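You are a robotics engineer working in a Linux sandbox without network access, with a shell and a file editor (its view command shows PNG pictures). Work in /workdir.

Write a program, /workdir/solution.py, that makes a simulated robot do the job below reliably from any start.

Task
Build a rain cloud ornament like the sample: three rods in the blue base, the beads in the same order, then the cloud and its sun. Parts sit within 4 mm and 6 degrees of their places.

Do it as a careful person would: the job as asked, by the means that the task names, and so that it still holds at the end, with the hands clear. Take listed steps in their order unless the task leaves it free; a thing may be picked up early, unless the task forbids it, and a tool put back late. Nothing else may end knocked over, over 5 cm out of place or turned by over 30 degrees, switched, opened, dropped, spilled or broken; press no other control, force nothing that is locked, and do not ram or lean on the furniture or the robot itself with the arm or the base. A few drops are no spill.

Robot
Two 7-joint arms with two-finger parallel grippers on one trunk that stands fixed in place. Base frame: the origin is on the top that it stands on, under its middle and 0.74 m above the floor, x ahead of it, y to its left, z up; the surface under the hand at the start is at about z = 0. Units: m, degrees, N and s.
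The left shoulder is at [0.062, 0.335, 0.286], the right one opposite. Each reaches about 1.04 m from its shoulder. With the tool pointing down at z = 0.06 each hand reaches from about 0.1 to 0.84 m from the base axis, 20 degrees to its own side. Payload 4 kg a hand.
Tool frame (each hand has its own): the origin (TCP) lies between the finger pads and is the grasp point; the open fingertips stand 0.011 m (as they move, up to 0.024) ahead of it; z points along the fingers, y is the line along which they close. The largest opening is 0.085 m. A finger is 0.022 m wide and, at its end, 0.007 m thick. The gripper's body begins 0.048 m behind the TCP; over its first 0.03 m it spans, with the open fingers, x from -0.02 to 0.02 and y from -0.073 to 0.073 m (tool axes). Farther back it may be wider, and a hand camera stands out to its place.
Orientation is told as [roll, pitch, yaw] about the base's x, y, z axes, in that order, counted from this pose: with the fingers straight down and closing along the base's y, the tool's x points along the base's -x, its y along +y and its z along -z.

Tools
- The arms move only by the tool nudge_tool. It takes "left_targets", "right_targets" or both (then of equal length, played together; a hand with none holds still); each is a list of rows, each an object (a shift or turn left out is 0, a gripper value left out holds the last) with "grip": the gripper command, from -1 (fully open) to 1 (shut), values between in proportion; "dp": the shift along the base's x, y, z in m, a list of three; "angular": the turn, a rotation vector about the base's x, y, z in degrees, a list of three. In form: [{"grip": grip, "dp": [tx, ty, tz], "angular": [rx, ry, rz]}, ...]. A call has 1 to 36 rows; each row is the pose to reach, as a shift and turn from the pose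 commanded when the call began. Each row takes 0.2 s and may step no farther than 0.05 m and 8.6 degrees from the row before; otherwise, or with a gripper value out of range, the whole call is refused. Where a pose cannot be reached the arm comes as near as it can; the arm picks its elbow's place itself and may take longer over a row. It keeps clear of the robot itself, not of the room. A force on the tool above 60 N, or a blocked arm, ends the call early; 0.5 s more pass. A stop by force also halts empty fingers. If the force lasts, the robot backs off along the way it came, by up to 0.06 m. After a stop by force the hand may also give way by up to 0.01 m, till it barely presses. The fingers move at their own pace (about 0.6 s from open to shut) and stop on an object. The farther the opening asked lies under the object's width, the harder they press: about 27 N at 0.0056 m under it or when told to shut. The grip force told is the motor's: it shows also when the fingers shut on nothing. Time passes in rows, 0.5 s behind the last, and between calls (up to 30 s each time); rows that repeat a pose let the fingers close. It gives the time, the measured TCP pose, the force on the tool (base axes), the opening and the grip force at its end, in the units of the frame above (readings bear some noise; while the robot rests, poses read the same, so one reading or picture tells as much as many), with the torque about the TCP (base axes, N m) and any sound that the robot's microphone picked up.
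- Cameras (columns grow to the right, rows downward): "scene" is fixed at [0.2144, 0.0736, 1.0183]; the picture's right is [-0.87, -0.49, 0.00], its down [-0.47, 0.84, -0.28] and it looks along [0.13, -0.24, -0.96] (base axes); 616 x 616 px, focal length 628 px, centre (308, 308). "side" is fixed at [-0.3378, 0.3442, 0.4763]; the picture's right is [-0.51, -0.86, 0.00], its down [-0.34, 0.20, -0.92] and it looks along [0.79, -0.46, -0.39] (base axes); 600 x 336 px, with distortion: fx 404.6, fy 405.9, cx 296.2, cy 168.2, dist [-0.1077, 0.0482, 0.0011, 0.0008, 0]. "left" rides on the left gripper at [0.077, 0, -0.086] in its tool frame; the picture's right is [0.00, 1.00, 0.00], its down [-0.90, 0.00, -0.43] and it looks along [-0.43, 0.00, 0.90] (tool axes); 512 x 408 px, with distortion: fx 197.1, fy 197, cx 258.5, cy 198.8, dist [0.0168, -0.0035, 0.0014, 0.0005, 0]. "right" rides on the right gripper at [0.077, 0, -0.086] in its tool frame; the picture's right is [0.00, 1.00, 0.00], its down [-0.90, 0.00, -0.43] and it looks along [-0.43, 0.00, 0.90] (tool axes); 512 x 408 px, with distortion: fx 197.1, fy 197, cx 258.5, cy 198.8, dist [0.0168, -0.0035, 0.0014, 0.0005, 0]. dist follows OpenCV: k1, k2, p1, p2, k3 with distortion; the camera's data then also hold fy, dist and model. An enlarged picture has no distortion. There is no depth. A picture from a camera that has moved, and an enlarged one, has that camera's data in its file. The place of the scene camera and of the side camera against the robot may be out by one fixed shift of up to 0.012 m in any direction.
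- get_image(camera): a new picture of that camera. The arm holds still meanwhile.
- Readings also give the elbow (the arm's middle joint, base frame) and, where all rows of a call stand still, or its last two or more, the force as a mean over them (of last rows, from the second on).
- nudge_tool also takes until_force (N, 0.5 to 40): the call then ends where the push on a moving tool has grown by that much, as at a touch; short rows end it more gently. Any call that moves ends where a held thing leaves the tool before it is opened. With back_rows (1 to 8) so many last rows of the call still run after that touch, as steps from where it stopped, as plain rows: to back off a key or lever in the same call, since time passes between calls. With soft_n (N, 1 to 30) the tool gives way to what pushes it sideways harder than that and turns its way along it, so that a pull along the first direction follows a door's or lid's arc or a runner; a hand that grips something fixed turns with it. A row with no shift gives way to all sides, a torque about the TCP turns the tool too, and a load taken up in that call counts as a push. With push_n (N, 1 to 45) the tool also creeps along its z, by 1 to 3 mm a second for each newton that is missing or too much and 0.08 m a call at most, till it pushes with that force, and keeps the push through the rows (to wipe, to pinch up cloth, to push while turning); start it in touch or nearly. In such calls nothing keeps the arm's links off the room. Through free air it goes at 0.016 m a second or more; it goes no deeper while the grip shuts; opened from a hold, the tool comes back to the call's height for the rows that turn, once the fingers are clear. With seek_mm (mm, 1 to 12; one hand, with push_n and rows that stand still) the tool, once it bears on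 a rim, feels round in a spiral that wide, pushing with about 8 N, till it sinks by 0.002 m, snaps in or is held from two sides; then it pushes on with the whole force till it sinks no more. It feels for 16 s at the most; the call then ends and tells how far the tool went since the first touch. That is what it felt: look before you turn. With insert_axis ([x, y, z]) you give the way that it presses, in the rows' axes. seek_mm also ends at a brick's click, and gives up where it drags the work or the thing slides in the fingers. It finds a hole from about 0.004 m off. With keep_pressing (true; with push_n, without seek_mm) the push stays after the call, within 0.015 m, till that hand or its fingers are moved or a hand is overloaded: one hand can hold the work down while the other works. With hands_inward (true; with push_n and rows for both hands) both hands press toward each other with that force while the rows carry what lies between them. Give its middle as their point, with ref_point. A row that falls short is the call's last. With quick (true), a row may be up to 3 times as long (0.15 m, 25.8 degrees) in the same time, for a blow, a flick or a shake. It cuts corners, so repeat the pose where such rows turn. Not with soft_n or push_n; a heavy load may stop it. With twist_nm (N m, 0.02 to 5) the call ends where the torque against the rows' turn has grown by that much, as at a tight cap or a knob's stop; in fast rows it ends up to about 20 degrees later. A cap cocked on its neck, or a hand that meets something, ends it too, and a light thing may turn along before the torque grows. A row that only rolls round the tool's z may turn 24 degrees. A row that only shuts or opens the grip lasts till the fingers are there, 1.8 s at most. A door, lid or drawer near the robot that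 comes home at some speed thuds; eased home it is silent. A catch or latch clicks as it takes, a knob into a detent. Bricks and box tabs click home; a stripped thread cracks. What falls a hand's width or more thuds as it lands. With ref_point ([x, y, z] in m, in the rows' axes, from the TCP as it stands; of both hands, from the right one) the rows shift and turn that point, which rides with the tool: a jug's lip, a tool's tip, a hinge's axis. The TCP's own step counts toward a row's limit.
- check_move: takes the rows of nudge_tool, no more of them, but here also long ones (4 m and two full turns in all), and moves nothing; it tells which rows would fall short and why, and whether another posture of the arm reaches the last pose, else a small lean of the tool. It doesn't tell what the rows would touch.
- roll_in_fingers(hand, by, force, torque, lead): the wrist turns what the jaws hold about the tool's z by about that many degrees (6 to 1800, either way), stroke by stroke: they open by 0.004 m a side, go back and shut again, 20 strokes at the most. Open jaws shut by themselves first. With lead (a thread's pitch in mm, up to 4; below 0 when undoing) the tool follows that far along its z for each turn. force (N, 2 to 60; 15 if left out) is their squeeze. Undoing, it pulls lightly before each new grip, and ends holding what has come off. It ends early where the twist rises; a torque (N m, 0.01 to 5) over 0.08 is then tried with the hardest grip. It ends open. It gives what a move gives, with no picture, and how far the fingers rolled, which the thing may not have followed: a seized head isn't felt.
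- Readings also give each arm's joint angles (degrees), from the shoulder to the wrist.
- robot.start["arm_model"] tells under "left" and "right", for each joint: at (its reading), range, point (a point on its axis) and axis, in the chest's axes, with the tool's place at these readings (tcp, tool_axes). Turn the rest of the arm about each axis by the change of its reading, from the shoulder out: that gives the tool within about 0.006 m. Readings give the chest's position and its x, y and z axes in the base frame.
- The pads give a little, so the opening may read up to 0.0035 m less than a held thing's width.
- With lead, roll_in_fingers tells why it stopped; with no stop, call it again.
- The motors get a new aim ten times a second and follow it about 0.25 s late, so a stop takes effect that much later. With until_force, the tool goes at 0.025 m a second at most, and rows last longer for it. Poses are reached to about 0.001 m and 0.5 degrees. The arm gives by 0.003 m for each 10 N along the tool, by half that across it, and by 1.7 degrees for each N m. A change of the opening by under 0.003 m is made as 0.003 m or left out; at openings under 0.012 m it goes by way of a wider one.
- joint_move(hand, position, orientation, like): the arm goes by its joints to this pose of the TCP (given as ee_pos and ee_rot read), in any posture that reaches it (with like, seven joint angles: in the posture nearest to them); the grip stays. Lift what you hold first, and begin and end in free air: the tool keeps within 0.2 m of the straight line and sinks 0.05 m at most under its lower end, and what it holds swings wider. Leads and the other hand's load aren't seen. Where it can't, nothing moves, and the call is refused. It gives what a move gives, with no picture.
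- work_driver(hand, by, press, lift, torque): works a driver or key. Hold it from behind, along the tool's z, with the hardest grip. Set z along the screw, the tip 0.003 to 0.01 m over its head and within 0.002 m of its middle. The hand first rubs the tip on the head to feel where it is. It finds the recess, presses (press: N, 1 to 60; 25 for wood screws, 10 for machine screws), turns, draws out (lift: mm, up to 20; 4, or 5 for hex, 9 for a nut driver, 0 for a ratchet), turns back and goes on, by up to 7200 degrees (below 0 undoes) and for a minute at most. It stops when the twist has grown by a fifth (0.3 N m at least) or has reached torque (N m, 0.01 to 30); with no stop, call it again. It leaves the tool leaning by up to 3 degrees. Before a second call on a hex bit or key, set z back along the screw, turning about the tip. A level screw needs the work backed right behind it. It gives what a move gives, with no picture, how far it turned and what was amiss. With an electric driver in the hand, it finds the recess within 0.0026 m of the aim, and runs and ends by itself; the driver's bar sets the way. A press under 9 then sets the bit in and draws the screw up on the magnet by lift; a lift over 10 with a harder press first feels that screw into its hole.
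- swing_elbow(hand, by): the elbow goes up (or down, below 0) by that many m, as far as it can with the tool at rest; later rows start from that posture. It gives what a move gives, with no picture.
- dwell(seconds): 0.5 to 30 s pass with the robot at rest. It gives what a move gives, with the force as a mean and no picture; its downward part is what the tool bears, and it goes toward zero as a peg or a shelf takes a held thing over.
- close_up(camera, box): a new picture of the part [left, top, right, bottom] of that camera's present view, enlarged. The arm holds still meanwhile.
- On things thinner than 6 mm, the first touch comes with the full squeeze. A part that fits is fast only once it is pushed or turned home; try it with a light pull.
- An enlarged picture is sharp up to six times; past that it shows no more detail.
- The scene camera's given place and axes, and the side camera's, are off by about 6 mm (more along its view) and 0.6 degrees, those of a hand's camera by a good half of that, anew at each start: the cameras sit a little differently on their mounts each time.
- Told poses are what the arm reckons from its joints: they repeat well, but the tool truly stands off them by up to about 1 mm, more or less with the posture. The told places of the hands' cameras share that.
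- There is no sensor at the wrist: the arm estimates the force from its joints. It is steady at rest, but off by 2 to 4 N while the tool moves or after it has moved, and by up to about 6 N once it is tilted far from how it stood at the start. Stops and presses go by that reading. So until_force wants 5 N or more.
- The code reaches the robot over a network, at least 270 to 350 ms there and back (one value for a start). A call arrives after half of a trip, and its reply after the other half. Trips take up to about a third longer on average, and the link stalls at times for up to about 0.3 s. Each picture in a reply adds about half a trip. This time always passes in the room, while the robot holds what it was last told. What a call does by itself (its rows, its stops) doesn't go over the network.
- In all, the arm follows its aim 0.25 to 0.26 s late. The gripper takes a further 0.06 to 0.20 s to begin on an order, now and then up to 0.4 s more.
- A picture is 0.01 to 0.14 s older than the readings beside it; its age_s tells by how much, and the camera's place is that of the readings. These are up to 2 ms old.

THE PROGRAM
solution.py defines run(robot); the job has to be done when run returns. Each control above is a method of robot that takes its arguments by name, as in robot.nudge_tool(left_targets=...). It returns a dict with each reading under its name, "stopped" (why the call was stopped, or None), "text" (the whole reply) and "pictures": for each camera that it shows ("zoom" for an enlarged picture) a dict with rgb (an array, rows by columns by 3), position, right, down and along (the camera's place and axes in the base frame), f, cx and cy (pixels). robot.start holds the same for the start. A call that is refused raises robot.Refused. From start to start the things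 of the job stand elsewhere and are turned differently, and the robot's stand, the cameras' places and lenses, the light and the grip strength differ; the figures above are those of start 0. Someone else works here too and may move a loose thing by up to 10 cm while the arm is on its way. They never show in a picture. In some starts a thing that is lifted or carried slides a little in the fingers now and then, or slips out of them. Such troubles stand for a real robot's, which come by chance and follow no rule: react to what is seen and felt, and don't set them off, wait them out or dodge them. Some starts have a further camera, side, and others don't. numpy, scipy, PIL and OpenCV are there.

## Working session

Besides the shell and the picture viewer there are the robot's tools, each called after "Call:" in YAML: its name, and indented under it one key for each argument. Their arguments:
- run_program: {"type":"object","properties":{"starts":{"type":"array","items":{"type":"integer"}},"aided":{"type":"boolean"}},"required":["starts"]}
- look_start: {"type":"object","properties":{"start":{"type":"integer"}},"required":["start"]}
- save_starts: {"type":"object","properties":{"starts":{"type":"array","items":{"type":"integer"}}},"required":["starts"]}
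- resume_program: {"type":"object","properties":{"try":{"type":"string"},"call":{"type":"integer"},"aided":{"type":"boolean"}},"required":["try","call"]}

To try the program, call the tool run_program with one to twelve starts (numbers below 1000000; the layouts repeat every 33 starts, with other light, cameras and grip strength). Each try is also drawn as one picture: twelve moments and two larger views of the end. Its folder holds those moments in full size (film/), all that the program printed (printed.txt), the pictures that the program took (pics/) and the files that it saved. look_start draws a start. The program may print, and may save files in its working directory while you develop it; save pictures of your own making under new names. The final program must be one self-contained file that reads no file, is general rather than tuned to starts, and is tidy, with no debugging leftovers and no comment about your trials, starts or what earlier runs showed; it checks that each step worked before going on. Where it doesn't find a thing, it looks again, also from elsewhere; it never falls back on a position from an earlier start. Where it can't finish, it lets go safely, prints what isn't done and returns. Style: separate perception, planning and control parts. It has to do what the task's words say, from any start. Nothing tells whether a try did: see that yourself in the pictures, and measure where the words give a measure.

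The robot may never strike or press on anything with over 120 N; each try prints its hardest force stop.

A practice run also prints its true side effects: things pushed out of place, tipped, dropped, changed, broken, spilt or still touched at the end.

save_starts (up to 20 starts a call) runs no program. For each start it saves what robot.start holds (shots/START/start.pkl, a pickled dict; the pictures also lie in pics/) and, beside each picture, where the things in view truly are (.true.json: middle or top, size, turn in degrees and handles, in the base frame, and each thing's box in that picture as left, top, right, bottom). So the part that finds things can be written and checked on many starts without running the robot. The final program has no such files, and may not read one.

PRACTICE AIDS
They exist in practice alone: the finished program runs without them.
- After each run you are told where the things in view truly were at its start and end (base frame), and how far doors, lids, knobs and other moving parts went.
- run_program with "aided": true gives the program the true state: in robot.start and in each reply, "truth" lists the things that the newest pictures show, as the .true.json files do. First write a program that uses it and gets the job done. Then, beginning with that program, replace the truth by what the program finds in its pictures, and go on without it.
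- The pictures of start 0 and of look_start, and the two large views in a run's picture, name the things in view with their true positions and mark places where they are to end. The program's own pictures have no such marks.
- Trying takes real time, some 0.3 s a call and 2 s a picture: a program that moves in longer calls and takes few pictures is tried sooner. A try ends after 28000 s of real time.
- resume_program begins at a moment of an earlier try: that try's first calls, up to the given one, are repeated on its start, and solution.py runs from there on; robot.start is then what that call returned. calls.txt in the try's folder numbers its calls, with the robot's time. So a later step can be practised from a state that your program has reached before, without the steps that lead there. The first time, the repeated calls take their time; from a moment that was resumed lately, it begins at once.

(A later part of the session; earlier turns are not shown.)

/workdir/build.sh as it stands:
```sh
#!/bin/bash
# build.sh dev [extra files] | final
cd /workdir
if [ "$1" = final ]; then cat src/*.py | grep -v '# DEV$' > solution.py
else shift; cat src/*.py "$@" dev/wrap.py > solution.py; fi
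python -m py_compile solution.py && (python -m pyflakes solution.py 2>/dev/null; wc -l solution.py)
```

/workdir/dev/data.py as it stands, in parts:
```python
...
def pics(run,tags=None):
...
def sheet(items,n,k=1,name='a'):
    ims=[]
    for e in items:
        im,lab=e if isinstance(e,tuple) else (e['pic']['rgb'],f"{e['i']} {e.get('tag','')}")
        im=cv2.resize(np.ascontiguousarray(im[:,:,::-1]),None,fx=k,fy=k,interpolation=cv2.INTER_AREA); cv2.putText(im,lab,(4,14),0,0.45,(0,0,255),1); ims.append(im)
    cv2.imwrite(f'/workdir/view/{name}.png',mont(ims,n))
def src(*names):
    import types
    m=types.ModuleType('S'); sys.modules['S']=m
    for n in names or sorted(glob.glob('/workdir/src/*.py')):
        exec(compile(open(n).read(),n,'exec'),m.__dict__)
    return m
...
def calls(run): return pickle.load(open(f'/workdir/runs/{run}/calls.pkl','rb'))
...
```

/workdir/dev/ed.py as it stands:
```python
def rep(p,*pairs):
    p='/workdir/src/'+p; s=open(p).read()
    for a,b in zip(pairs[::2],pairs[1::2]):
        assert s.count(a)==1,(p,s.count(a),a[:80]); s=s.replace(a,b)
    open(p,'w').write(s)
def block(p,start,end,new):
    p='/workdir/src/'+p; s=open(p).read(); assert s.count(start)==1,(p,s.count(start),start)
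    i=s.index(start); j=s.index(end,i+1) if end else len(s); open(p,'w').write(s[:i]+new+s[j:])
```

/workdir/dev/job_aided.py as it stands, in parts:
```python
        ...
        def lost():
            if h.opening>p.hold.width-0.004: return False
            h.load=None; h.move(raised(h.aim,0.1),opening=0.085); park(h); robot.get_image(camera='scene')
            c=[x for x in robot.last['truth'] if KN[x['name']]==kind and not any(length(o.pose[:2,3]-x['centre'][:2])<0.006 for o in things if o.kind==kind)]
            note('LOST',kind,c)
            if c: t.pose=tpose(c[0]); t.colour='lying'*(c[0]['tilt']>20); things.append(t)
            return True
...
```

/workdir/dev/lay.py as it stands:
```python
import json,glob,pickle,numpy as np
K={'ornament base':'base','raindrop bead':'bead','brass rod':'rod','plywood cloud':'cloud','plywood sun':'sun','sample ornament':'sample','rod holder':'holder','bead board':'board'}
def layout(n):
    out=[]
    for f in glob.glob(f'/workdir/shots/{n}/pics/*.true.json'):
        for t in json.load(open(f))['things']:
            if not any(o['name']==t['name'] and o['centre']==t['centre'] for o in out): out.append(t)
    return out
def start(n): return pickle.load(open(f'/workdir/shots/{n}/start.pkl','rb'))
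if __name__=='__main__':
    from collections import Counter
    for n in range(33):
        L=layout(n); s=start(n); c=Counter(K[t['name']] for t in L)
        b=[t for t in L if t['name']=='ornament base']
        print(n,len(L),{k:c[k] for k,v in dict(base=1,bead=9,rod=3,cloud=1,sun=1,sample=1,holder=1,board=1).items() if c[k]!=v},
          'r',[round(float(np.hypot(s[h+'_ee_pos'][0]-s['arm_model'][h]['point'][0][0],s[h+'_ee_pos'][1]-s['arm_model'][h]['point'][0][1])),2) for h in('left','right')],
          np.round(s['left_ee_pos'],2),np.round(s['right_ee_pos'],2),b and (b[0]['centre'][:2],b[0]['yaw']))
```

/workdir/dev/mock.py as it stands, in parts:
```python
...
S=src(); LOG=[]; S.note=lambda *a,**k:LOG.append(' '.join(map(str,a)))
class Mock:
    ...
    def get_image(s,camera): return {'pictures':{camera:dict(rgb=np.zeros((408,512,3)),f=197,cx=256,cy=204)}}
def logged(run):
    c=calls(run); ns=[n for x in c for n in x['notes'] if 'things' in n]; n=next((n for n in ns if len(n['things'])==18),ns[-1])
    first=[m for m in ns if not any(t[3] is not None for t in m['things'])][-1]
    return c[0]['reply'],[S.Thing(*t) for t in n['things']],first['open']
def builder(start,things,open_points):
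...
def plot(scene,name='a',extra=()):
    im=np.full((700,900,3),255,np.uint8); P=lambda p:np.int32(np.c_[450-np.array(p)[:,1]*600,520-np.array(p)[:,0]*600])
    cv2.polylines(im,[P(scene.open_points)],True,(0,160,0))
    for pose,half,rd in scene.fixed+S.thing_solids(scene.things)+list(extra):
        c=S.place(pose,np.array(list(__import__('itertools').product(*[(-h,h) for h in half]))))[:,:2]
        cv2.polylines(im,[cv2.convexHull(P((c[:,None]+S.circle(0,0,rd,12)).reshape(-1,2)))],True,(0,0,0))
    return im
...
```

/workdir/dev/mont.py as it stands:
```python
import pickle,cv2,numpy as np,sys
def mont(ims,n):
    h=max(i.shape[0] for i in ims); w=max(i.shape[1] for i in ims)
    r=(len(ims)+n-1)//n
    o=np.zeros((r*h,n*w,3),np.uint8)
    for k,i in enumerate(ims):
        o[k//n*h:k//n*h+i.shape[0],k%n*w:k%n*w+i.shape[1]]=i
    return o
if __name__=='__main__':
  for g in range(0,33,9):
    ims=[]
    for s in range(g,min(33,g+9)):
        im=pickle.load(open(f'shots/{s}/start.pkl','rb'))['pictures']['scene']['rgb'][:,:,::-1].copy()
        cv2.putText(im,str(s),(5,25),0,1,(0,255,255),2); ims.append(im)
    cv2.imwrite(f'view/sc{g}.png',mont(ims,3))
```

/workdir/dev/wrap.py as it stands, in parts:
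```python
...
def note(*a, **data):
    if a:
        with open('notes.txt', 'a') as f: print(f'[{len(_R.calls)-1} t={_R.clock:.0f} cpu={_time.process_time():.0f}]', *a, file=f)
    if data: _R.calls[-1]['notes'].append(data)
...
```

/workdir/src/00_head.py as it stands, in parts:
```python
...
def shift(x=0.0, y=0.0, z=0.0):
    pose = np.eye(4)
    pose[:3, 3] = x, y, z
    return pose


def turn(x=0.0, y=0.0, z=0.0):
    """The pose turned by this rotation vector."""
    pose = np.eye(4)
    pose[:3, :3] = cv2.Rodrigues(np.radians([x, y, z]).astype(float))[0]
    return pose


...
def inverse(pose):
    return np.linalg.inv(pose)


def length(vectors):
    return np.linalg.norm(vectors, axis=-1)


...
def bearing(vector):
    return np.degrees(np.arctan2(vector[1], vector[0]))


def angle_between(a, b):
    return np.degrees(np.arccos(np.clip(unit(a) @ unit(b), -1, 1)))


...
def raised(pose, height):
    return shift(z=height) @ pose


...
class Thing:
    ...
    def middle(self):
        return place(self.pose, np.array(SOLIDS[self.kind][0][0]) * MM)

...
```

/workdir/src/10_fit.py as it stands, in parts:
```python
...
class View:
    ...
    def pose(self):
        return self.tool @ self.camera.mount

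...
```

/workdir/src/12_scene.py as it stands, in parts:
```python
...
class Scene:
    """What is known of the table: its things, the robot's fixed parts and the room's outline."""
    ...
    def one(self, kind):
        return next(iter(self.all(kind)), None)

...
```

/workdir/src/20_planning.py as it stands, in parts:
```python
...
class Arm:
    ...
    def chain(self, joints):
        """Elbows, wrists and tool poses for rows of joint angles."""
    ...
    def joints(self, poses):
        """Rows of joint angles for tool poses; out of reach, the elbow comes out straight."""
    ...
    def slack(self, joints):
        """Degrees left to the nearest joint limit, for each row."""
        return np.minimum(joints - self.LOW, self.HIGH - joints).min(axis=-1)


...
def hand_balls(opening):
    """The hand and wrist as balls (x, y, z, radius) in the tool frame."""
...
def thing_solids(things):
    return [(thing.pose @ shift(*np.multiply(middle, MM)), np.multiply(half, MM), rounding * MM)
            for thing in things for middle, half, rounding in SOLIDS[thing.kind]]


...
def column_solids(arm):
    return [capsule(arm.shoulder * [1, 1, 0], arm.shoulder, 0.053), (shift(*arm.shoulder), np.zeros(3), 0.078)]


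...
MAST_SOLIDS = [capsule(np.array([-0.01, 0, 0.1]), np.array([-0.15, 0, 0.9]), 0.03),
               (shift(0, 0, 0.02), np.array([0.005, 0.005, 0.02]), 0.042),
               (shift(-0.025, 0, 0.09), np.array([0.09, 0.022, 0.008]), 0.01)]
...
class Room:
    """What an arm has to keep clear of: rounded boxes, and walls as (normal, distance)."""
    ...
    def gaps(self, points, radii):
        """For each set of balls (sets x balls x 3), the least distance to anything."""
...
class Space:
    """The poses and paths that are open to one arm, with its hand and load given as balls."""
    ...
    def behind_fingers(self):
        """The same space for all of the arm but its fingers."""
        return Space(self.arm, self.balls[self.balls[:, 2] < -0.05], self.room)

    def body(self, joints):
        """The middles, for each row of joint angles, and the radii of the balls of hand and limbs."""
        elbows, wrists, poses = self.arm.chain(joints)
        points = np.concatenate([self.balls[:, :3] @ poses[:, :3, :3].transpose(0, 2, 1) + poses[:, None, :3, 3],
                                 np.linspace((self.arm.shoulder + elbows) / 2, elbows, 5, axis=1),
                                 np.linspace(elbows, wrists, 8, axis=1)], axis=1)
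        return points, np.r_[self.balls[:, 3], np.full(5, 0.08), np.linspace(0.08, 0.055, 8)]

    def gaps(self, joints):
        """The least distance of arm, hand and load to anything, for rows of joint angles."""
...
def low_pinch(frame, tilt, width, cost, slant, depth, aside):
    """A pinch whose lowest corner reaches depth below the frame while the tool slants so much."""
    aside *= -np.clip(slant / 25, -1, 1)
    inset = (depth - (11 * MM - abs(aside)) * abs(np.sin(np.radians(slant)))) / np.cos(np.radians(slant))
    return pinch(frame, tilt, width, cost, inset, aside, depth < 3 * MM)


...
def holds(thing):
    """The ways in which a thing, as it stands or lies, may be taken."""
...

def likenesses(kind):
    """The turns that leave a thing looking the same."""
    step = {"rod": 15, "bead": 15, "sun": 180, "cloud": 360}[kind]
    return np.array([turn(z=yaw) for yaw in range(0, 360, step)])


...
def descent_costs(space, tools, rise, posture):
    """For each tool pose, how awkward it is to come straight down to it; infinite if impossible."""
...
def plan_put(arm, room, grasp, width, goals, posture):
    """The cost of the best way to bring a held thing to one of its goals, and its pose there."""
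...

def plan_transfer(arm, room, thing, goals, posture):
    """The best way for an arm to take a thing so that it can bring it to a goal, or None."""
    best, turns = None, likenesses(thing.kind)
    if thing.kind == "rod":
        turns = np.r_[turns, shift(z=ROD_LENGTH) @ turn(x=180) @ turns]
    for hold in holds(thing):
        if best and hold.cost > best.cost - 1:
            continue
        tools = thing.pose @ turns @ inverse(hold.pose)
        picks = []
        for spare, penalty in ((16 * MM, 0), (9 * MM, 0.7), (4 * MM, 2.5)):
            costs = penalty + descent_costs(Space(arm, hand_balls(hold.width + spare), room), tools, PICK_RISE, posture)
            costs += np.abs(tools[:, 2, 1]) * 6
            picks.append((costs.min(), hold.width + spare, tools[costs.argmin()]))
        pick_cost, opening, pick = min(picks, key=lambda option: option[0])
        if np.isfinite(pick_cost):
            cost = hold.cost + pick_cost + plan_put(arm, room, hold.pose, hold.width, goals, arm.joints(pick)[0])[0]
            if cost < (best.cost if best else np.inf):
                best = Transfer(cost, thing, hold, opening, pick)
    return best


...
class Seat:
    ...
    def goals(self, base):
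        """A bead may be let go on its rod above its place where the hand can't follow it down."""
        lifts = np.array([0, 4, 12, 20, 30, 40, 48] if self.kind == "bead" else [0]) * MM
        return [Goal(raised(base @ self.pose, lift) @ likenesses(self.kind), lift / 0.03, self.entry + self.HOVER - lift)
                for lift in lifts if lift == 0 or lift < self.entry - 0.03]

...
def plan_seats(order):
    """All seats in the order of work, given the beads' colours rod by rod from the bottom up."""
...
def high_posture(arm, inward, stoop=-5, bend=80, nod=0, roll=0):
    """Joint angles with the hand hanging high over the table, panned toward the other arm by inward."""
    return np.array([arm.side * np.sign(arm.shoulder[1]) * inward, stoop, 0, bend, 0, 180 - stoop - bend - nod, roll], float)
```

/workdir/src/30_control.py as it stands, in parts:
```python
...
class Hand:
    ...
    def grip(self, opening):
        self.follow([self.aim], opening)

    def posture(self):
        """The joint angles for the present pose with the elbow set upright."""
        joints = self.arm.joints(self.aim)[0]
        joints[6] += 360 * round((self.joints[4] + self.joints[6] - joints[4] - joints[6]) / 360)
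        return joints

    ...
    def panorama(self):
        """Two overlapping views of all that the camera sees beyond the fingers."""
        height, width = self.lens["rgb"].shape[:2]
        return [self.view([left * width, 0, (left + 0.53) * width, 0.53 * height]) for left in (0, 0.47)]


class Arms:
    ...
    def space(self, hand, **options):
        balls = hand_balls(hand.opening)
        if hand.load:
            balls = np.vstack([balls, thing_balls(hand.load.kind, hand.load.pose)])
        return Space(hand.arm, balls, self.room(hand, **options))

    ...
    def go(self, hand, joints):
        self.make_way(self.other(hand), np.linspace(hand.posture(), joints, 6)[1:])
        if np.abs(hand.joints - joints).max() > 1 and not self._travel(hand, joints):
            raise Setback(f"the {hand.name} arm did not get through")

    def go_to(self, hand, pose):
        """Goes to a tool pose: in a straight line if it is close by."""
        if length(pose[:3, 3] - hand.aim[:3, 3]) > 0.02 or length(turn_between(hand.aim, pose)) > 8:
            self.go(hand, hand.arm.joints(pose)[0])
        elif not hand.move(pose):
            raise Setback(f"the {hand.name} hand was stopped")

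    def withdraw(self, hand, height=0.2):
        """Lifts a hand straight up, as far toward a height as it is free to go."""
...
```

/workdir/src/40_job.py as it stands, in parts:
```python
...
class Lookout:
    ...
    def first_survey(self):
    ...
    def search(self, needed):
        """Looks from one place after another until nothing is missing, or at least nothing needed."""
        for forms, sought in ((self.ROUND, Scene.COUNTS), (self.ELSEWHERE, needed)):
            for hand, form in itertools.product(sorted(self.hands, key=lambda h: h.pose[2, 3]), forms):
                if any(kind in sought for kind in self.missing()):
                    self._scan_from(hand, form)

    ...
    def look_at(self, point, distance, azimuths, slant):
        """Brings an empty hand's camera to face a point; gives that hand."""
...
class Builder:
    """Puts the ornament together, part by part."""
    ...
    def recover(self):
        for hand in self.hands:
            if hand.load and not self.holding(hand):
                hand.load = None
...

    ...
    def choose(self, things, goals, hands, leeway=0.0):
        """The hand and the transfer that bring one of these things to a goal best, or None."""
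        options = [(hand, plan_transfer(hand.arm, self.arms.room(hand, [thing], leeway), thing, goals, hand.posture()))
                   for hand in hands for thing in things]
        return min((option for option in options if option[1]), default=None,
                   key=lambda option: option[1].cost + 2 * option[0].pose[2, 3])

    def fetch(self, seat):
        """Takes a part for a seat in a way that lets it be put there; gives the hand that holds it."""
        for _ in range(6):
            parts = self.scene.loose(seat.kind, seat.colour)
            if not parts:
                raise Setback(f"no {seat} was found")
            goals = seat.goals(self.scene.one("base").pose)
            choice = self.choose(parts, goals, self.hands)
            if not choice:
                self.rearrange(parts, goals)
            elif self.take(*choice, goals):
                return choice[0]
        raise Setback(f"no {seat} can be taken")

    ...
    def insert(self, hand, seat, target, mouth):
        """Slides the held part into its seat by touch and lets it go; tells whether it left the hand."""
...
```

View /workdir/runs/011_start32/film.png

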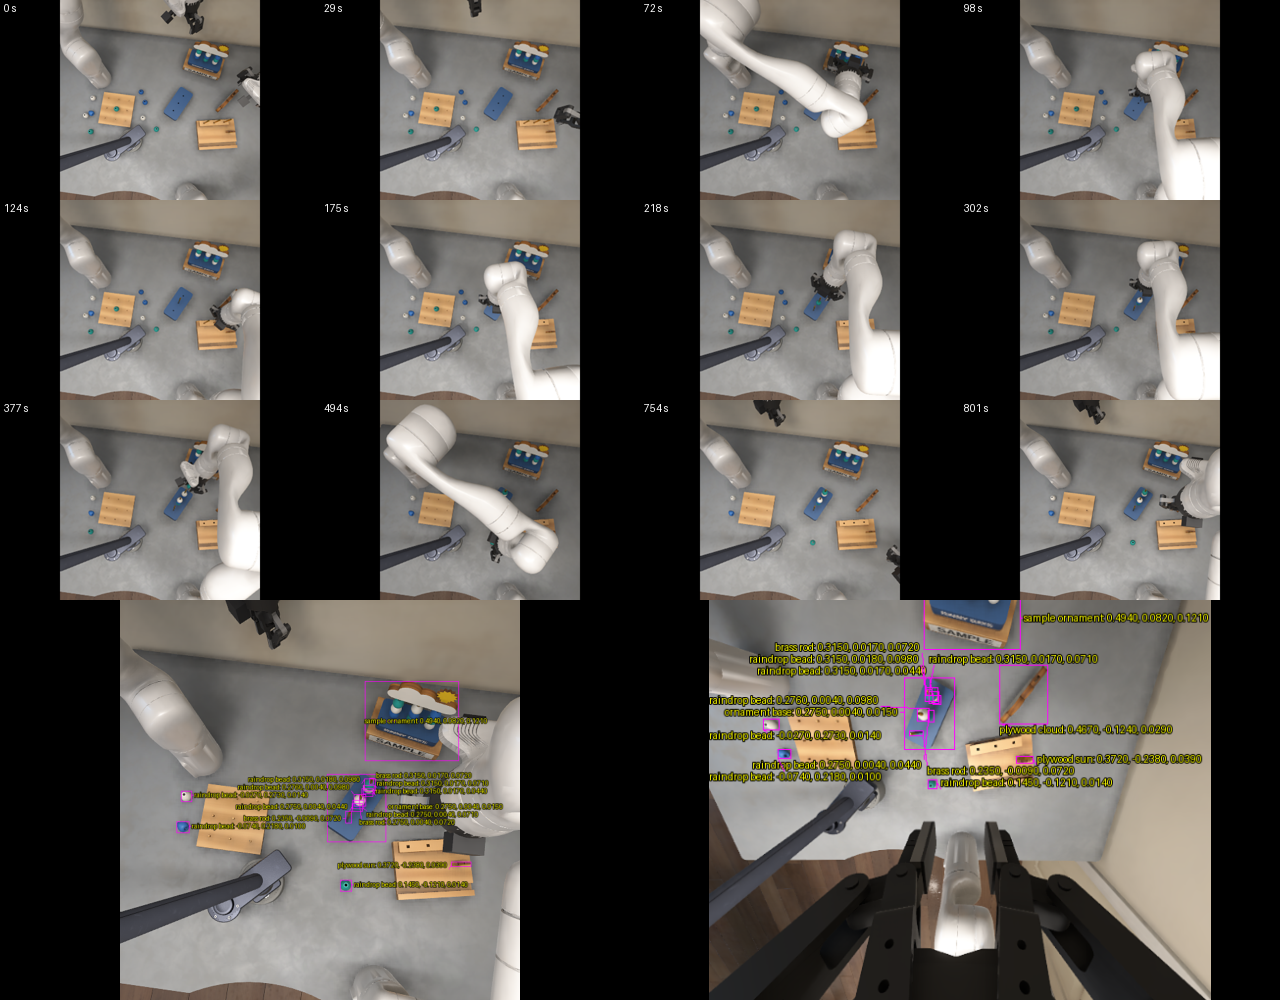

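```bash
cd /workdir && cat > dev/why.py <<'E'
import sys; sys.path.insert(0,'dev')
from mock import *
def at(run,i):
    c=calls(run); st,_,op=logged(run); sc=[n['scene'] for n in c[i]['notes'] if 'scene' in n][0]
    return builder(st,[S.Thing(*t) for t in sc],op)
def why(b,thing,goals):
    for h in b.hands:
        room=b.arms.room(h,[thing])
        for hold in S.holds(thing):
            tools=thing.pose@S.likenesses(thing.kind)@S.inverse(hold.pose); sp=S.Space(h.arm,S.hand_balls(hold.width+.009),room)
            j=h.arm.joints(tools); ok=h.arm.slack(j)>0; g=sp.gaps(j); g2=sp.behind_fingers().gaps(j)
            c=S.descent_costs(sp,tools,S.PICK_RISE,h.posture())
            print(h.name,round(hold.cost,1),'slant',round(S.angle_between(tools[0][:3,2],-S.UP)),'ik',ok.sum(),'gap',(g[ok].max()*1000).round(1) if ok.any() else None,'roomy',(g2[ok].max()*1000).round(1) if ok.any() else None,'pick',c.min().round(1),'put',round(S.plan_put(h.arm,room,hold.pose,hold.width,goals,h.posture())[0],1))
E
python - <<'E'
import sys; sys.path.insert(0,'dev')
from why import *
b=at('011_start32',265); _,th,_=logged('011_start32')
t=min((t for t in th if t.kind=='bead'),key=lambda t:S.length(t.middle[:2]-(-.027,.273))); b.scene.things.append(t); print(t.middle*1000,t.lean)
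seat=S.plan_seats([['blue','white','teal'],['teal','blue','white'],['white','teal','blue']])[9]
why(b,t,seat.goals(b.scene.one('base').pose)); cv2.imwrite('view/a.png',plot(b.scene,extra=S.column_solids(b.hands[0].arm))[100:700,100:800])
E
```

```text
[-25.41 272.69  12.22] 0.6480434034701916
left 0 slant 12 ik 0 gap None roomy None pick inf put 3.5
left 0 slant 1 ik 0 gap None roomy None pick inf put 3.4
left 1 slant 24 ik 0 gap None roomy None pick inf put 2.7
left 0.7 slant 12 ik 0 gap None roomy None pick inf put 3.1
left 2 slant 24 ik 0 gap None roomy None pick inf put 2.3
left 3 slant 34 ik 0 gap None roomy None pick inf put 2.3
right 0 slant 12 ik 22 gap -5.6 roomy -5.6 pick inf put 3.4
right 0 slant 1 ik 22 gap -21.2 roomy -21.2 pick inf put 3.3
right 1 slant 24 ik 20 gap -3.8 roomy -3.8 pick inf put 2.8
right 0.7 slant 12 ik 22 gap -13.9 roomy -13.9 pick inf put 2.9
right 2 slant 24 ik 20 gap -3.8 roomy -3.8 pick inf put 2.5
right 3 slant 34 ik 15 gap 2.0 roomy 4.3 pick inf put 2.4
```

View /workdir/view/a.png

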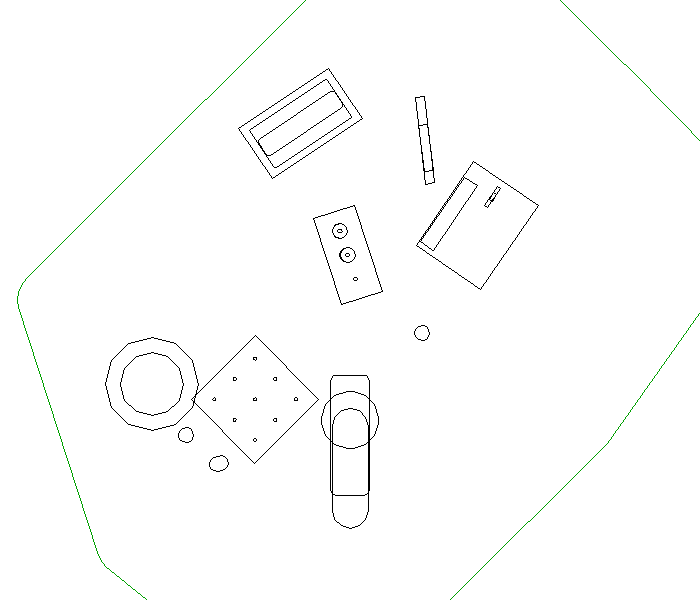

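```bash
cd /workdir && python - <<'E'
import sys; sys.path.insert(0,'dev')
from why import *
b=at('011_start32',265); _,th,_=logged('011_start32')
t=min((t for t in th if t.kind=='bead'),key=lambda t:S.length(t.middle[:2]-(-.027,.273))); b.scene.things.append(t)
h=b.hands[1]
rooms=dict(mast=S.Room(S.MAST_SOLIDS,S.NO_WALLS),col=S.Room(S.column_solids(b.hands[0].arm),S.NO_WALLS),things=S.Room(S.thing_solids([x for x in b.scene.things if x is not t]),S.NO_WALLS))
for tilt in (12,24,34,44,-24,-34):
    hold=S.low_pinch(S.shift(z=S.BEAD_BELLY),tilt,.025,0,tilt,.0073,.0025)
    tools=t.pose@S.likenesses('bead')@S.inverse(hold.pose); sp=S.Space(h.arm,S.hand_balls(.034),None); out=[]
    for T in tools:
        j=h.arm.joints([T,S.raised(T,.065)]); P,R=sp.body(j)
        g=[r.gaps(P,R)*1000 for r in rooms.values()]
        if h.arm.slack(j).min()>0: out.append((np.min(g),round(S.bearing(-T[:3,2])),np.round(g).ravel()))
    print(tilt,[(o[1],o[2]) for o in sorted(out,key=lambda o:-o[0])[:2]])
print(h.arm.links, h.arm.chain(j)[:2])
E
```

```text
12 [(-60, array([  6.,  12., -14., -19.,  28.,  62.])), (-46, array([ 15.,  19., -20., -20.,  27.,  62.]))]
24 [(-60, array([ 25.,  30.,  -4., -18.,  26.,  62.])), (-45, array([ 43.,  48., -18., -22.,  27.,  62.]))]
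34 [(-60, array([40., 44.,  3., -3., 23., 62.])), (-45, array([ 66.,  71., -12., -16.,  27.,  62.]))]
44 [(-45, array([84., 94., -6., -6., 22., 62.])), (-30, array([ 95., 104., -25., -25.,  20.,  64.]))]
-24 [(-60, array([25., 30., -4., -4., 26., 62.])), (-45, array([ 43.,  48., -18., -18.,  27.,  62.]))]
-34 [(-60, array([40., 44.,  3.,  3., 23., 62.])), (-45, array([ 66.,  71., -12., -12.,  26.,  62.]))]
[0.42 0.31 0.31] (array([[-0.09,  0.05,  0.4 ],
       [-0.09,  0.04,  0.43]]), array([[-0.2 ,  0.32,  0.29],
       [-0.2 ,  0.32,  0.35]]))
```

```bash
cd /workdir && python - <<'E'
import sys; sys.path.insert(0,'dev')
from why import *
b=at('011_start32',265); _,th,_=logged('011_start32')
t=min((t for t in th if t.kind=='bead'),key=lambda t:S.length(t.middle[:2]-(-.027,.273))); b.scene.things.append(t)
h=b.hands[1]
rooms=dict(mast=S.Room(S.MAST_SOLIDS,S.NO_WALLS),col=S.Room(S.column_solids(b.hands[0].arm)[:1],S.NO_WALLS),ball=S.Room(S.column_solids(b.hands[0].arm)[1:],S.NO_WALLS),wall=S.Room(S.MAST_SOLIDS[1:2],b.scene.room().walls))
for tilt in (12,24,34,-24,-34):
    hold=S.low_pinch(S.shift(z=S.BEAD_BELLY),tilt,.025,0,tilt,.0073,.0025)
    tools=t.pose@np.array([S.turn(z=a) for a in range(0,360,5)])@S.inverse(hold.pose); sp=S.Space(h.arm,S.hand_balls(.034),None); out=[]
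    for T in tools:
        j=h.arm.joints([T,S.raised(T,.065)]); P,R=sp.body(j)
        g=[r.gaps(P,R).min()*1000 for r in rooms.values()]
        if h.arm.slack(j).min()>0: out.append((np.min(g[:3]),round(S.bearing(-T[:3,2])),np.round(g).ravel()))
    print(tilt,[(o[1],o[2].tolist()) for o in sorted(out,key=lambda o:-o[0])[:3]])
E
```

```text
12 [(-55, [9.0, -17.0, -17.0, 127.0]), (-50, [12.0, -19.0, -15.0, 129.0]), (-60, [6.0, -14.0, -19.0, 126.0])]
24 [(-65, [17.0, 1.0, -16.0, 135.0]), (-60, [25.0, -4.0, -18.0, 139.0]), (-55, [31.0, -9.0, -20.0, 144.0])]
34 [(-65, [28.0, 7.0, 1.0, 115.0]), (-60, [40.0, 3.0, -3.0, 121.0]), (-55, [50.0, -1.0, -7.0, 126.0])]
-24 [(-65, [17.0, 1.0, 19.0, 102.0]), (-60, [25.0, -4.0, 14.0, 108.0]), (-55, [31.0, -9.0, 9.0, 115.0])]
-34 [(-65, [28.0, 7.0, 39.0, 80.0]), (-60, [40.0, 3.0, 37.0, 85.0]), (-55, [50.0, -1.0, 33.0, 92.0])]
```

```bash
cd /workdir && python - <<'E'
import sys; sys.path.insert(0,'dev')
from ed import *
rep('20_planning.py','''def likenesses(kind):
    """The turns that leave a thing looking the same."""
    step = {"rod": 15, "bead": 15, "sun": 180, "cloud": 360}[kind]
    return np.array([turn(z=yaw) for yaw in range(0, 360, step)])''','''def likenesses(kind, step=15):
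    """The turns that leave a thing looking the same; for a round thing, so many degrees apart."""
    return np.array([turn(z=yaw) for yaw in range(0, 360, {"sun": 180, "cloud": 360}.get(kind, step))])''',
'def plan_transfer(arm, room, thing, goals, posture):','def plan_transfer(arm, room, thing, goals, posture, step=15):',
'None, likenesses(thing.kind)','None, likenesses(thing.kind, step)')
block('40_job.py','''        options = [(hand, plan_transfer(hand.arm, self.arms.room(hand, [thing], leeway)''','''    def fetch(''','''        for step in (15, 4):
            options = []
            for hand, thing in itertools.product(hands, things):
                plan = plan_transfer(hand.arm, self.arms.room(hand, [thing], leeway), thing, goals, hand.posture(), step)
                options += [(hand, plan)] if plan else []
            if options:
                return min(options, key=lambda option: option[1].cost + 2 * option[0].pose[2, 3])
        return None

''')
E
cat > dev/job_drop.py <<'E'


def run(robot):
    b = Builder(robot); L = b.lookout
    L.first_survey(); L.search(Scene.COUNTS)
    rng = np.random.default_rng(int(abs(b.scene.one('base').pose[0, 3]) * 1e5))
    seats = plan_seats([['blue'] * 3] * 3); lost = []
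    for seat in seats[:3] + seats[:-3:-1]:
        try:
            hand = b.fetch(seat)
            base = b.scene.one('base').pose
            f = rng.uniform(0.2, 1.0); way = (base[:3, 3] - hand.aim[:3, 3]) * (1, 1, 0) * f
            up = raised(hand.aim, rng.uniform(0.0, 0.08))
            if b.arms.space(hand).gaps(hand.arm.joints(shift(*way) @ up))[0] < 0.01: up = raised(up, 0.08)
            b.arms.go_to(hand, shift(*way) @ up)
            lost.append(hand.aim[:3, 3] * (1, 1, 0))
            hand.grip(0.05); hand.load = None
            b.arms.withdraw(hand, 0.22)
        except Setback as e:
            note('SETBACK', e); b.recover()
            for h in b.hands:
                if h.load: h.grip(0.05); h.load = None
    note('DROPPED')
    for p in lost[::2]:
        with contextlib.suppress(Setback):
            hand = L.look_at(p, 0.36, [0, 90, 180, 270], 5); hand.panorama(); note('PANO near')
    for hand in b.hands:
        for form in L.ROUND:
            with contextlib.suppress(Setback):
                b.arms.go(hand, high_posture(hand.arm, *form)); hand.panorama(); note('PANO')
    robot.get_image(camera='scene'); note('END', scene=[(t.kind, t.pose, t.colour, t.seat) for t in b.scene.things], open=b.scene.open_points)
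E
./build.sh dev dev/job_drop.py; python dev/mock.py 011_start32
```

```text
2032 solution.py
011_start32 34 ['blue bead (no blue bead was found)'] picks 11 maxcost 14.6 ['SETBACK no blue bead was found', "SETBACK the blue bead is out of the hands' reach"]
```

Call:
run_program:
  starts: [3,5,7,11,12,26]
  aided: true

```text
start 3: the program ran to its end; ended at 217 s after 127 calls; force stops 0; side effects: none; picture: runs/012_start3/film.png
truly, at the start (base frame, m): ornament base middle [0.191, 0.15, 0.015], turned 3.0 degrees; raindrop bead middle [0.391, 0.209, 0.014], turned -73.0 degrees; raindrop bead middle [0.274, 0.332, 0.026], turned 165.0 degrees; raindrop bead middle [0.421, 0.298, 0.014], turned -14.0 degrees; raindrop bead middle [0.4, 0.438, 0.014], turned 160.0 degrees; raindrop bead middle [0.294, 0.476, 0.014], turned -79.0 degrees; raindrop bead middle [0.339, 0.46, 0.014], turned 18.0 degrees; raindrop bead middle [0.176, 0.412, 0.014], turned -41.0 degrees; raindrop bead middle [0.413, 0.166, 0.014], turned -88.0 degrees; raindrop bead middle [0.222, 0.475, 0.014], turned -59.0 degrees; brass rod middle [0.219, -0.008, 0.076], turned -61.0 degrees; brass rod middle [0.241, -0.047, 0.076], turned -61.0 degrees; brass rod middle [0.263, -0.087, 0.076], turned -61.0 degrees; plywood cloud middle [0.447, -0.152, 0.029], turned 89.0 degrees; plywood sun middle [0.233, -0.126, 0.039], turned -61.0 degrees; bead board middle [0.292, 0.325, 0.01], turned -89.0 degrees
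truly, at the end (base frame, m): ornament base middle [0.191, 0.15, 0.015], turned 3.0 degrees; raindrop bead middle [0.391, 0.209, 0.014], turned -73.0 degrees; raindrop bead middle [0.274, 0.332, 0.026], turned 165.0 degrees; raindrop bead middle [0.421, 0.298, 0.014], turned -14.0 degrees; raindrop bead middle [0.4, 0.438, 0.014], turned 160.0 degrees; raindrop bead middle [0.294, 0.476, 0.014], turned -79.0 degrees; raindrop bead middle [0.339, 0.46, 0.014], turned 18.0 degrees; raindrop bead middle [0.176, 0.412, 0.014], turned -41.0 degrees; raindrop bead middle [0.413, 0.166, 0.014], turned -88.0 degrees; raindrop bead middle [0.222, 0.475, 0.014], turned -59.0 degrees; brass rod middle [0.271, 0.074, 0.003], turned 75.0 degrees; brass rod middle [0.191, 0.234, 0.003], turned -110.0 degrees; brass rod middle [0.29, 0.045, 0.007], turned 168.0 degrees; plywood cloud middle [0.256, 0.055, 0.023], turned 77.0 degrees; plywood sun middle [0.222, -0.047, 0.054], turned -61.0 degrees

start 5: the program ran to its end; ended at 219 s after 127 calls; force stops 0; side effects: none; picture: runs/012_start5/film.png
truly, at the start (base frame, m): ornament base middle [0.439, -0.171, 0.015], turned -161.0 degrees; raindrop bead middle [0.388, -0.035, 0.014], turned -86.0 degrees; raindrop bead middle [0.467, 0.079, 0.014], turned 158.0 degrees; raindrop bead middle [0.313, 0.222, 0.014], turned -112.0 degrees; raindrop bead middle [0.271, -0.171, 0.014], turned 0.0 degrees; raindrop bead middle [0.2, -0.223, 0.014], turned -71.0 degrees; raindrop bead middle [0.23, 0.147, 0.014], turned 24.0 degrees; raindrop bead middle [0.442, 0.157, 0.014], turned 105.0 degrees; raindrop bead middle [0.285, -0.227, 0.014], turned 2.0 degrees; raindrop bead middle [0.405, 0.206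, 0.014], turned 54.0 degrees; brass rod middle [0.374, -0.362, 0.076], turned -101.0 degrees; brass rod middle [0.365, -0.406, 0.076], turned -101.0 degrees; brass rod middle [0.357, -0.45, 0.076], turned -101.0 degrees; plywood cloud middle [0.244, -0.28, 0.029], turned -174.0 degrees; plywood sun middle [0.309, -0.461, 0.039], turned -101.0 degrees; bead board middle [0.335, 0.09, 0.01], turned -90.0 degrees
truly, at the end (base frame, m): ornament base middle [0.439, -0.171, 0.015], turned -161.0 degrees; raindrop bead middle [0.388, -0.035, 0.014], turned -86.0 degrees; raindrop bead middle [0.467, 0.079, 0.014], turned 158.0 degrees; raindrop bead middle [0.313, 0.222, 0.014], turned -112.0 degrees; raindrop bead middle [0.271, -0.171, 0.014], turned 0.0 degrees; raindrop bead middle [0.2, -0.223, 0.014], turned -71.0 degrees; raindrop bead middle [0.23, 0.147, 0.014], turned 24.0 degrees; raindrop bead middle [0.442, 0.157, 0.014], turned 105.0 degrees; raindrop bead middle [0.285, -0.227, 0.014], turned 2.0 degrees; raindrop bead middle [0.405, 0.206, 0.014], turned 54.0 degrees; brass rod middle [0.375, -0.363, 0.076], turned -94.0 degrees; brass rod middle [0.385, -0.096, 0.003], turned -25.0 degrees; brass rod middle [0.49, -0.229, 0.003], turned -79.0 degrees; plywood cloud middle [0.371, -0.207, 0.059], turned -174.0 degrees; plywood sun middle [0.341, -0.387, 0.054], turned -101.0 degrees; rod holder middle [0.314, -0.406, 0.02], turned -101.0 degrees

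start 7: the program ran to its end; ended at 231 s after 134 calls; force stops 0; side effects: none; picture: runs/012_start7/film.png
truly, at the start (base frame, m): ornament base middle [0.276, -0.212, 0.015], turned 155.0 degrees; raindrop bead middle [0.201, 0.182, 0.014], turned 98.0 degrees; raindrop bead middle [0.417, -0.011, 0.014], turned 52.0 degrees; raindrop bead middle [0.278, 0.226, 0.014], turned -39.0 degrees; raindrop bead middle [0.445, 0.178, 0.014], turned -79.0 degrees; raindrop bead middle [0.346, 0.204, 0.014], turned 164.0 degrees; raindrop bead middle [0.366, -0.072, 0.014], turned 120.0 degrees; raindrop bead middle [0.456, -0.176, 0.014], turned -135.0 degrees; raindrop bead middle [0.133, 0.0, 0.026], turned 147.0 degrees; raindrop bead middle [0.447, 0.11, 0.014], turned -154.0 degrees; brass rod middle [0.338, -0.355, 0.076], turned -98.0 degrees; brass rod middle [0.332, -0.4, 0.076], turned -98.0 degrees; brass rod middle [0.326, -0.445, 0.076], turned -98.0 degrees; plywood cloud middle [0.432, -0.283, 0.029], turned 62.0 degrees; plywood sun middle [0.279, -0.458, 0.039], turned -98.0 degrees; rod holder middle [0.281, -0.403, 0.02], turned -98.0 degrees
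truly, at the end (base frame, m): ornament base middle [0.276, -0.212, 0.015], turned 155.0 degrees; raindrop bead middle [0.201, 0.182, 0.014], turned 98.0 degrees; raindrop bead middle [0.417, -0.011, 0.014], turned 52.0 degrees; raindrop bead middle [0.278, 0.226, 0.014], turned -39.0 degrees; raindrop bead middle [0.445, 0.178, 0.014], turned -79.0 degrees; raindrop bead middle [0.346, 0.204, 0.014], turned 164.0 degrees; raindrop bead middle [0.366, -0.072, 0.014], turned 120.0 degrees; raindrop bead middle [0.456, -0.176, 0.014], turned -135.0 degrees; raindrop bead middle [0.133, 0.0, 0.026], turned 147.0 degrees; raindrop bead middle [0.447, 0.11, 0.014], turned -154.0 degrees; brass rod middle [0.229, -0.278, 0.003], turned -83.0 degrees; brass rod middle [0.287, -0.412, 0.028], turned -23.0 degrees; brass rod middle [0.226, -0.191, 0.033], turned 74.0 degrees; plywood cloud middle [0.344, -0.242, 0.059], turned 62.0 degrees; plywood sun middle [0.277, -0.285, 0.029], turned -101.0 degrees

start 11: the program ran to its end; ended at 309 s after 174 calls; force stops 0; side effects: none; picture: runs/012_start11/film.png
truly, at the start (base frame, m): ornament base middle [0.328, -0.14, 0.015], turned 111.0 degrees; raindrop bead middle [0.224, -0.037, 0.014], turned 163.0 degrees; raindrop bead middle [0.197, 0.209, 0.014], turned 148.0 degrees; raindrop bead middle [0.15, 0.133, 0.026], turned -127.0 degrees; raindrop bead middle [0.115, -0.213, 0.014], turned 15.0 degrees; raindrop bead middle [0.282, 0.147, 0.026], turned 50.0 degrees; raindrop bead middle [0.054, 0.176, 0.014], turned 104.0 degrees; raindrop bead middle [0.251, -0.255, 0.014], turned 165.0 degrees; raindrop bead middle [0.147, -0.162, 0.014], turned -128.0 degrees; raindrop bead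 middle [0.046, -0.221, 0.014], turned 16.0 degrees; brass rod middle [0.339, -0.38, 0.076], turned -109.0 degrees; brass rod middle [0.324, -0.422, 0.076], turned -109.0 degrees; brass rod middle [0.31, -0.465, 0.076], turned -109.0 degrees; plywood cloud middle [0.145, -0.455, 0.029], turned 81.0 degrees; plywood sun middle [0.261, -0.469, 0.039], turned -109.0 degrees; rod holder middle [0.274, -0.416, 0.02], turned -109.0 degrees
truly, at the end (base frame, m): ornament base middle [0.328, -0.14, 0.015], turned 111.0 degrees; raindrop bead middle [0.224, -0.037, 0.014], turned 163.0 degrees; raindrop bead middle [0.197, 0.209, 0.014], turned 148.0 degrees; raindrop bead middle [0.15, 0.133, 0.026], turned -127.0 degrees; raindrop bead middle [0.115, -0.213, 0.014], turned 15.0 degrees; raindrop bead middle [0.282, 0.147, 0.026], turned 50.0 degrees; raindrop bead middle [0.054, 0.176, 0.014], turned 104.0 degrees; raindrop bead middle [0.235, -0.266, 0.01], turned 108.0 degrees; raindrop bead middle [0.147, -0.162, 0.014], turned -128.0 degrees; raindrop bead middle [0.046, -0.221, 0.014], turned 16.0 degrees; brass rod middle [0.299, -0.335, 0.028], turned -22.0 degrees; brass rod middle [0.377, -0.291, 0.003], turned -105.0 degrees; brass rod middle [0.319, -0.291, 0.016], turned 135.0 degrees; plywood cloud middle [0.19, -0.237, 0.007], turned 72.0 degrees; plywood sun middle [0.277, -0.255, 0.003], turned 62.0 degrees; sample ornament middle [0.492, -0.306, 0.121], turned -87.0 degrees

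start 12: the program ran to its end; ended at 200 s after 128 calls; force stops 0; side effects: none; picture: runs/012_start12/film.png
truly, at the start (base frame, m): ornament base middle [0.229, -0.226, 0.015], turned 8.0 degrees; raindrop bead middle [0.38, -0.115, 0.014], turned -71.0 degrees; raindrop bead middle [0.471, 0.184, 0.014], turned 117.0 degrees; raindrop bead middle [0.238, 0.094, 0.026], turned -79.0 degrees; raindrop bead middle [0.272, -0.104, 0.014], turned -57.0 degrees; raindrop bead middle [0.417, -0.032, 0.014], turned 66.0 degrees; raindrop bead middle [0.371, -0.002, 0.014], turned 83.0 degrees; raindrop bead middle [0.459, 0.059, 0.014], turned -122.0 degrees; raindrop bead middle [0.206, -0.14, 0.014], turned -82.0 degrees; raindrop bead middle [0.348, -0.253, 0.014], turned -24.0 degrees; brass rod middle [0.361, -0.373, 0.076], turned -119.0 degrees; brass rod middle [0.34, -0.412, 0.076], turned -119.0 degrees; brass rod middle [0.318, -0.451, 0.076], turned -119.0 degrees; plywood cloud middle [0.47, -0.377, 0.029], turned -31.0 degrees; plywood sun middle [0.269, -0.447, 0.039], turned -119.0 degrees; rod holder middle [0.291, -0.397, 0.02], turned -119.0 degrees
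truly, at the end (base frame, m): ornament base middle [0.229, -0.226, 0.015], turned 8.0 degrees; raindrop bead middle [0.38, -0.115, 0.014], turned -71.0 degrees; raindrop bead middle [0.471, 0.184, 0.014], turned 117.0 degrees; raindrop bead middle [0.238, 0.094, 0.026], turned -79.0 degrees; raindrop bead middle [0.272, -0.104, 0.014], turned -57.0 degrees; raindrop bead middle [0.417, -0.032, 0.014], turned 66.0 degrees; raindrop bead middle [0.371, -0.002, 0.014], turned 83.0 degrees; raindrop bead middle [0.459, 0.059, 0.014], turned -122.0 degrees; raindrop bead middle [0.206, -0.14, 0.014], turned -82.0 degrees; raindrop bead middle [0.348, -0.253, 0.014], turned -24.0 degrees; brass rod middle [0.298, -0.385, 0.028], turned 2.0 degrees; brass rod middle [0.229, -0.298, 0.003], turned -62.0 degrees; brass rod middle [0.236, -0.324, 0.022], turned -140.0 degrees; plywood cloud middle [0.499, -0.357, 0.007], turned -26.0 degrees; plywood sun middle [0.22, -0.291, 0.014], turned -142.0 degrees

start 26: the program ran to its end; ended at 225 s after 140 calls; force stops 0; side effects: none; picture: runs/012_start26/film.png
truly, at the start (base frame, m): ornament base middle [0.385, -0.209, 0.015], turned -169.0 degrees; raindrop bead middle [0.34, 0.214, 0.014], turned -130.0 degrees; raindrop bead middle [0.205, 0.166, 0.014], turned 172.0 degrees; raindrop bead middle [0.25, -0.07, 0.026], turned 65.0 degrees; raindrop bead middle [0.426, 0.012, 0.014], turned -89.0 degrees; raindrop bead middle [0.214, -0.118, 0.014], turned -5.0 degrees; raindrop bead middle [0.158, 0.017, 0.026], turned -129.0 degrees; raindrop bead middle [0.355, -0.087, 0.014], turned -91.0 degrees; raindrop bead middle [0.403, -0.065, 0.014], turned -99.0 degrees; raindrop bead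 middle [0.427, 0.224, 0.014], turned -163.0 degrees; brass rod middle [0.244, -0.229, 0.076], turned -85.0 degrees; brass rod middle [0.248, -0.274, 0.076], turned -85.0 degrees; brass rod middle [0.252, -0.318, 0.076], turned -85.0 degrees; plywood cloud middle [0.46, -0.441, 0.029], turned 84.0 degrees; plywood sun middle [0.209, -0.342, 0.039], turned -85.0 degrees; sample ornament middle [0.632, -0.239, 0.121], turned -101.0 degrees
truly, at the end (base frame, m): ornament base middle [0.385, -0.209, 0.015], turned -169.0 degrees; raindrop bead middle [0.34, 0.214, 0.014], turned -130.0 degrees; raindrop bead middle [0.205, 0.166, 0.014], turned 172.0 degrees; raindrop bead middle [0.25, -0.07, 0.026], turned 65.0 degrees; raindrop bead middle [0.426, 0.012, 0.014], turned -89.0 degrees; raindrop bead middle [0.214, -0.118, 0.014], turned -5.0 degrees; raindrop bead middle [0.158, 0.017, 0.026], turned -129.0 degrees; raindrop bead middle [0.355, -0.087, 0.014], turned -91.0 degrees; raindrop bead middle [0.403, -0.065, 0.014], turned -99.0 degrees; raindrop bead middle [0.427, 0.224, 0.014], turned -163.0 degrees; brass rod middle [0.389, -0.21, 0.033], turned -81.0 degrees; brass rod middle [0.317, -0.329, 0.003], turned 6.0 degrees; brass rod middle [0.286, -0.259, 0.04], turned 123.0 degrees; plywood cloud middle [0.426, -0.334, 0.029], turned 84.0 degrees; plywood sun middle [0.284, -0.357, 0.003], turned 153.0 degrees
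```

```bash
cd /workdir && python - <<'E'
import sys; sys.path.insert(0,'dev')
from data import *
import re
S=src(); S.note=lambda *a,**k:None
items=[]
for s in (3,5,7,11,12,26):
    r=f'012_start{s}'; idx=[int(re.match(r'\[(\d+)',l).group(1)) for l in open(f'runs/{r}/notes.txt') if 'PANO near' in l]
    P=pics(r,[idx[1]-1,idx[1]]); a,b=(p['pic']['rgb'] for p in P); w=a.shape[1]
    items.append((np.hstack([a[:,:int(w*.5/.53)],b[:,int(w*.03/.53):]]),f'{s} {idx[1]}'))
print(a.shape,P[0]['pic']['f']); sheet(items,2,0.62)
c=calls('012_start12'); print([t for t in c[-1]['reply']['truth'] if t['name'] in('brass rod','plywood sun')][2:])
E
```

```text
(410, 512, 3) 376.6
[{'name': 'brass rod', 'centre': [0.236, -0.324, 0.022], 'size': [0.006, 0.006, 0.132], 'yaw': -140.0, 'tilt': 108, 'foot_top_z': [-0.001, 0.045]}, {'name': 'plywood sun', 'centre': [0.22, -0.291, 0.014], 'size': [0.038, 0.006, 0.058], 'yaw': -142.0, 'tilt': 105, 'foot_top_z': [-0.003, 0.031]}]
```

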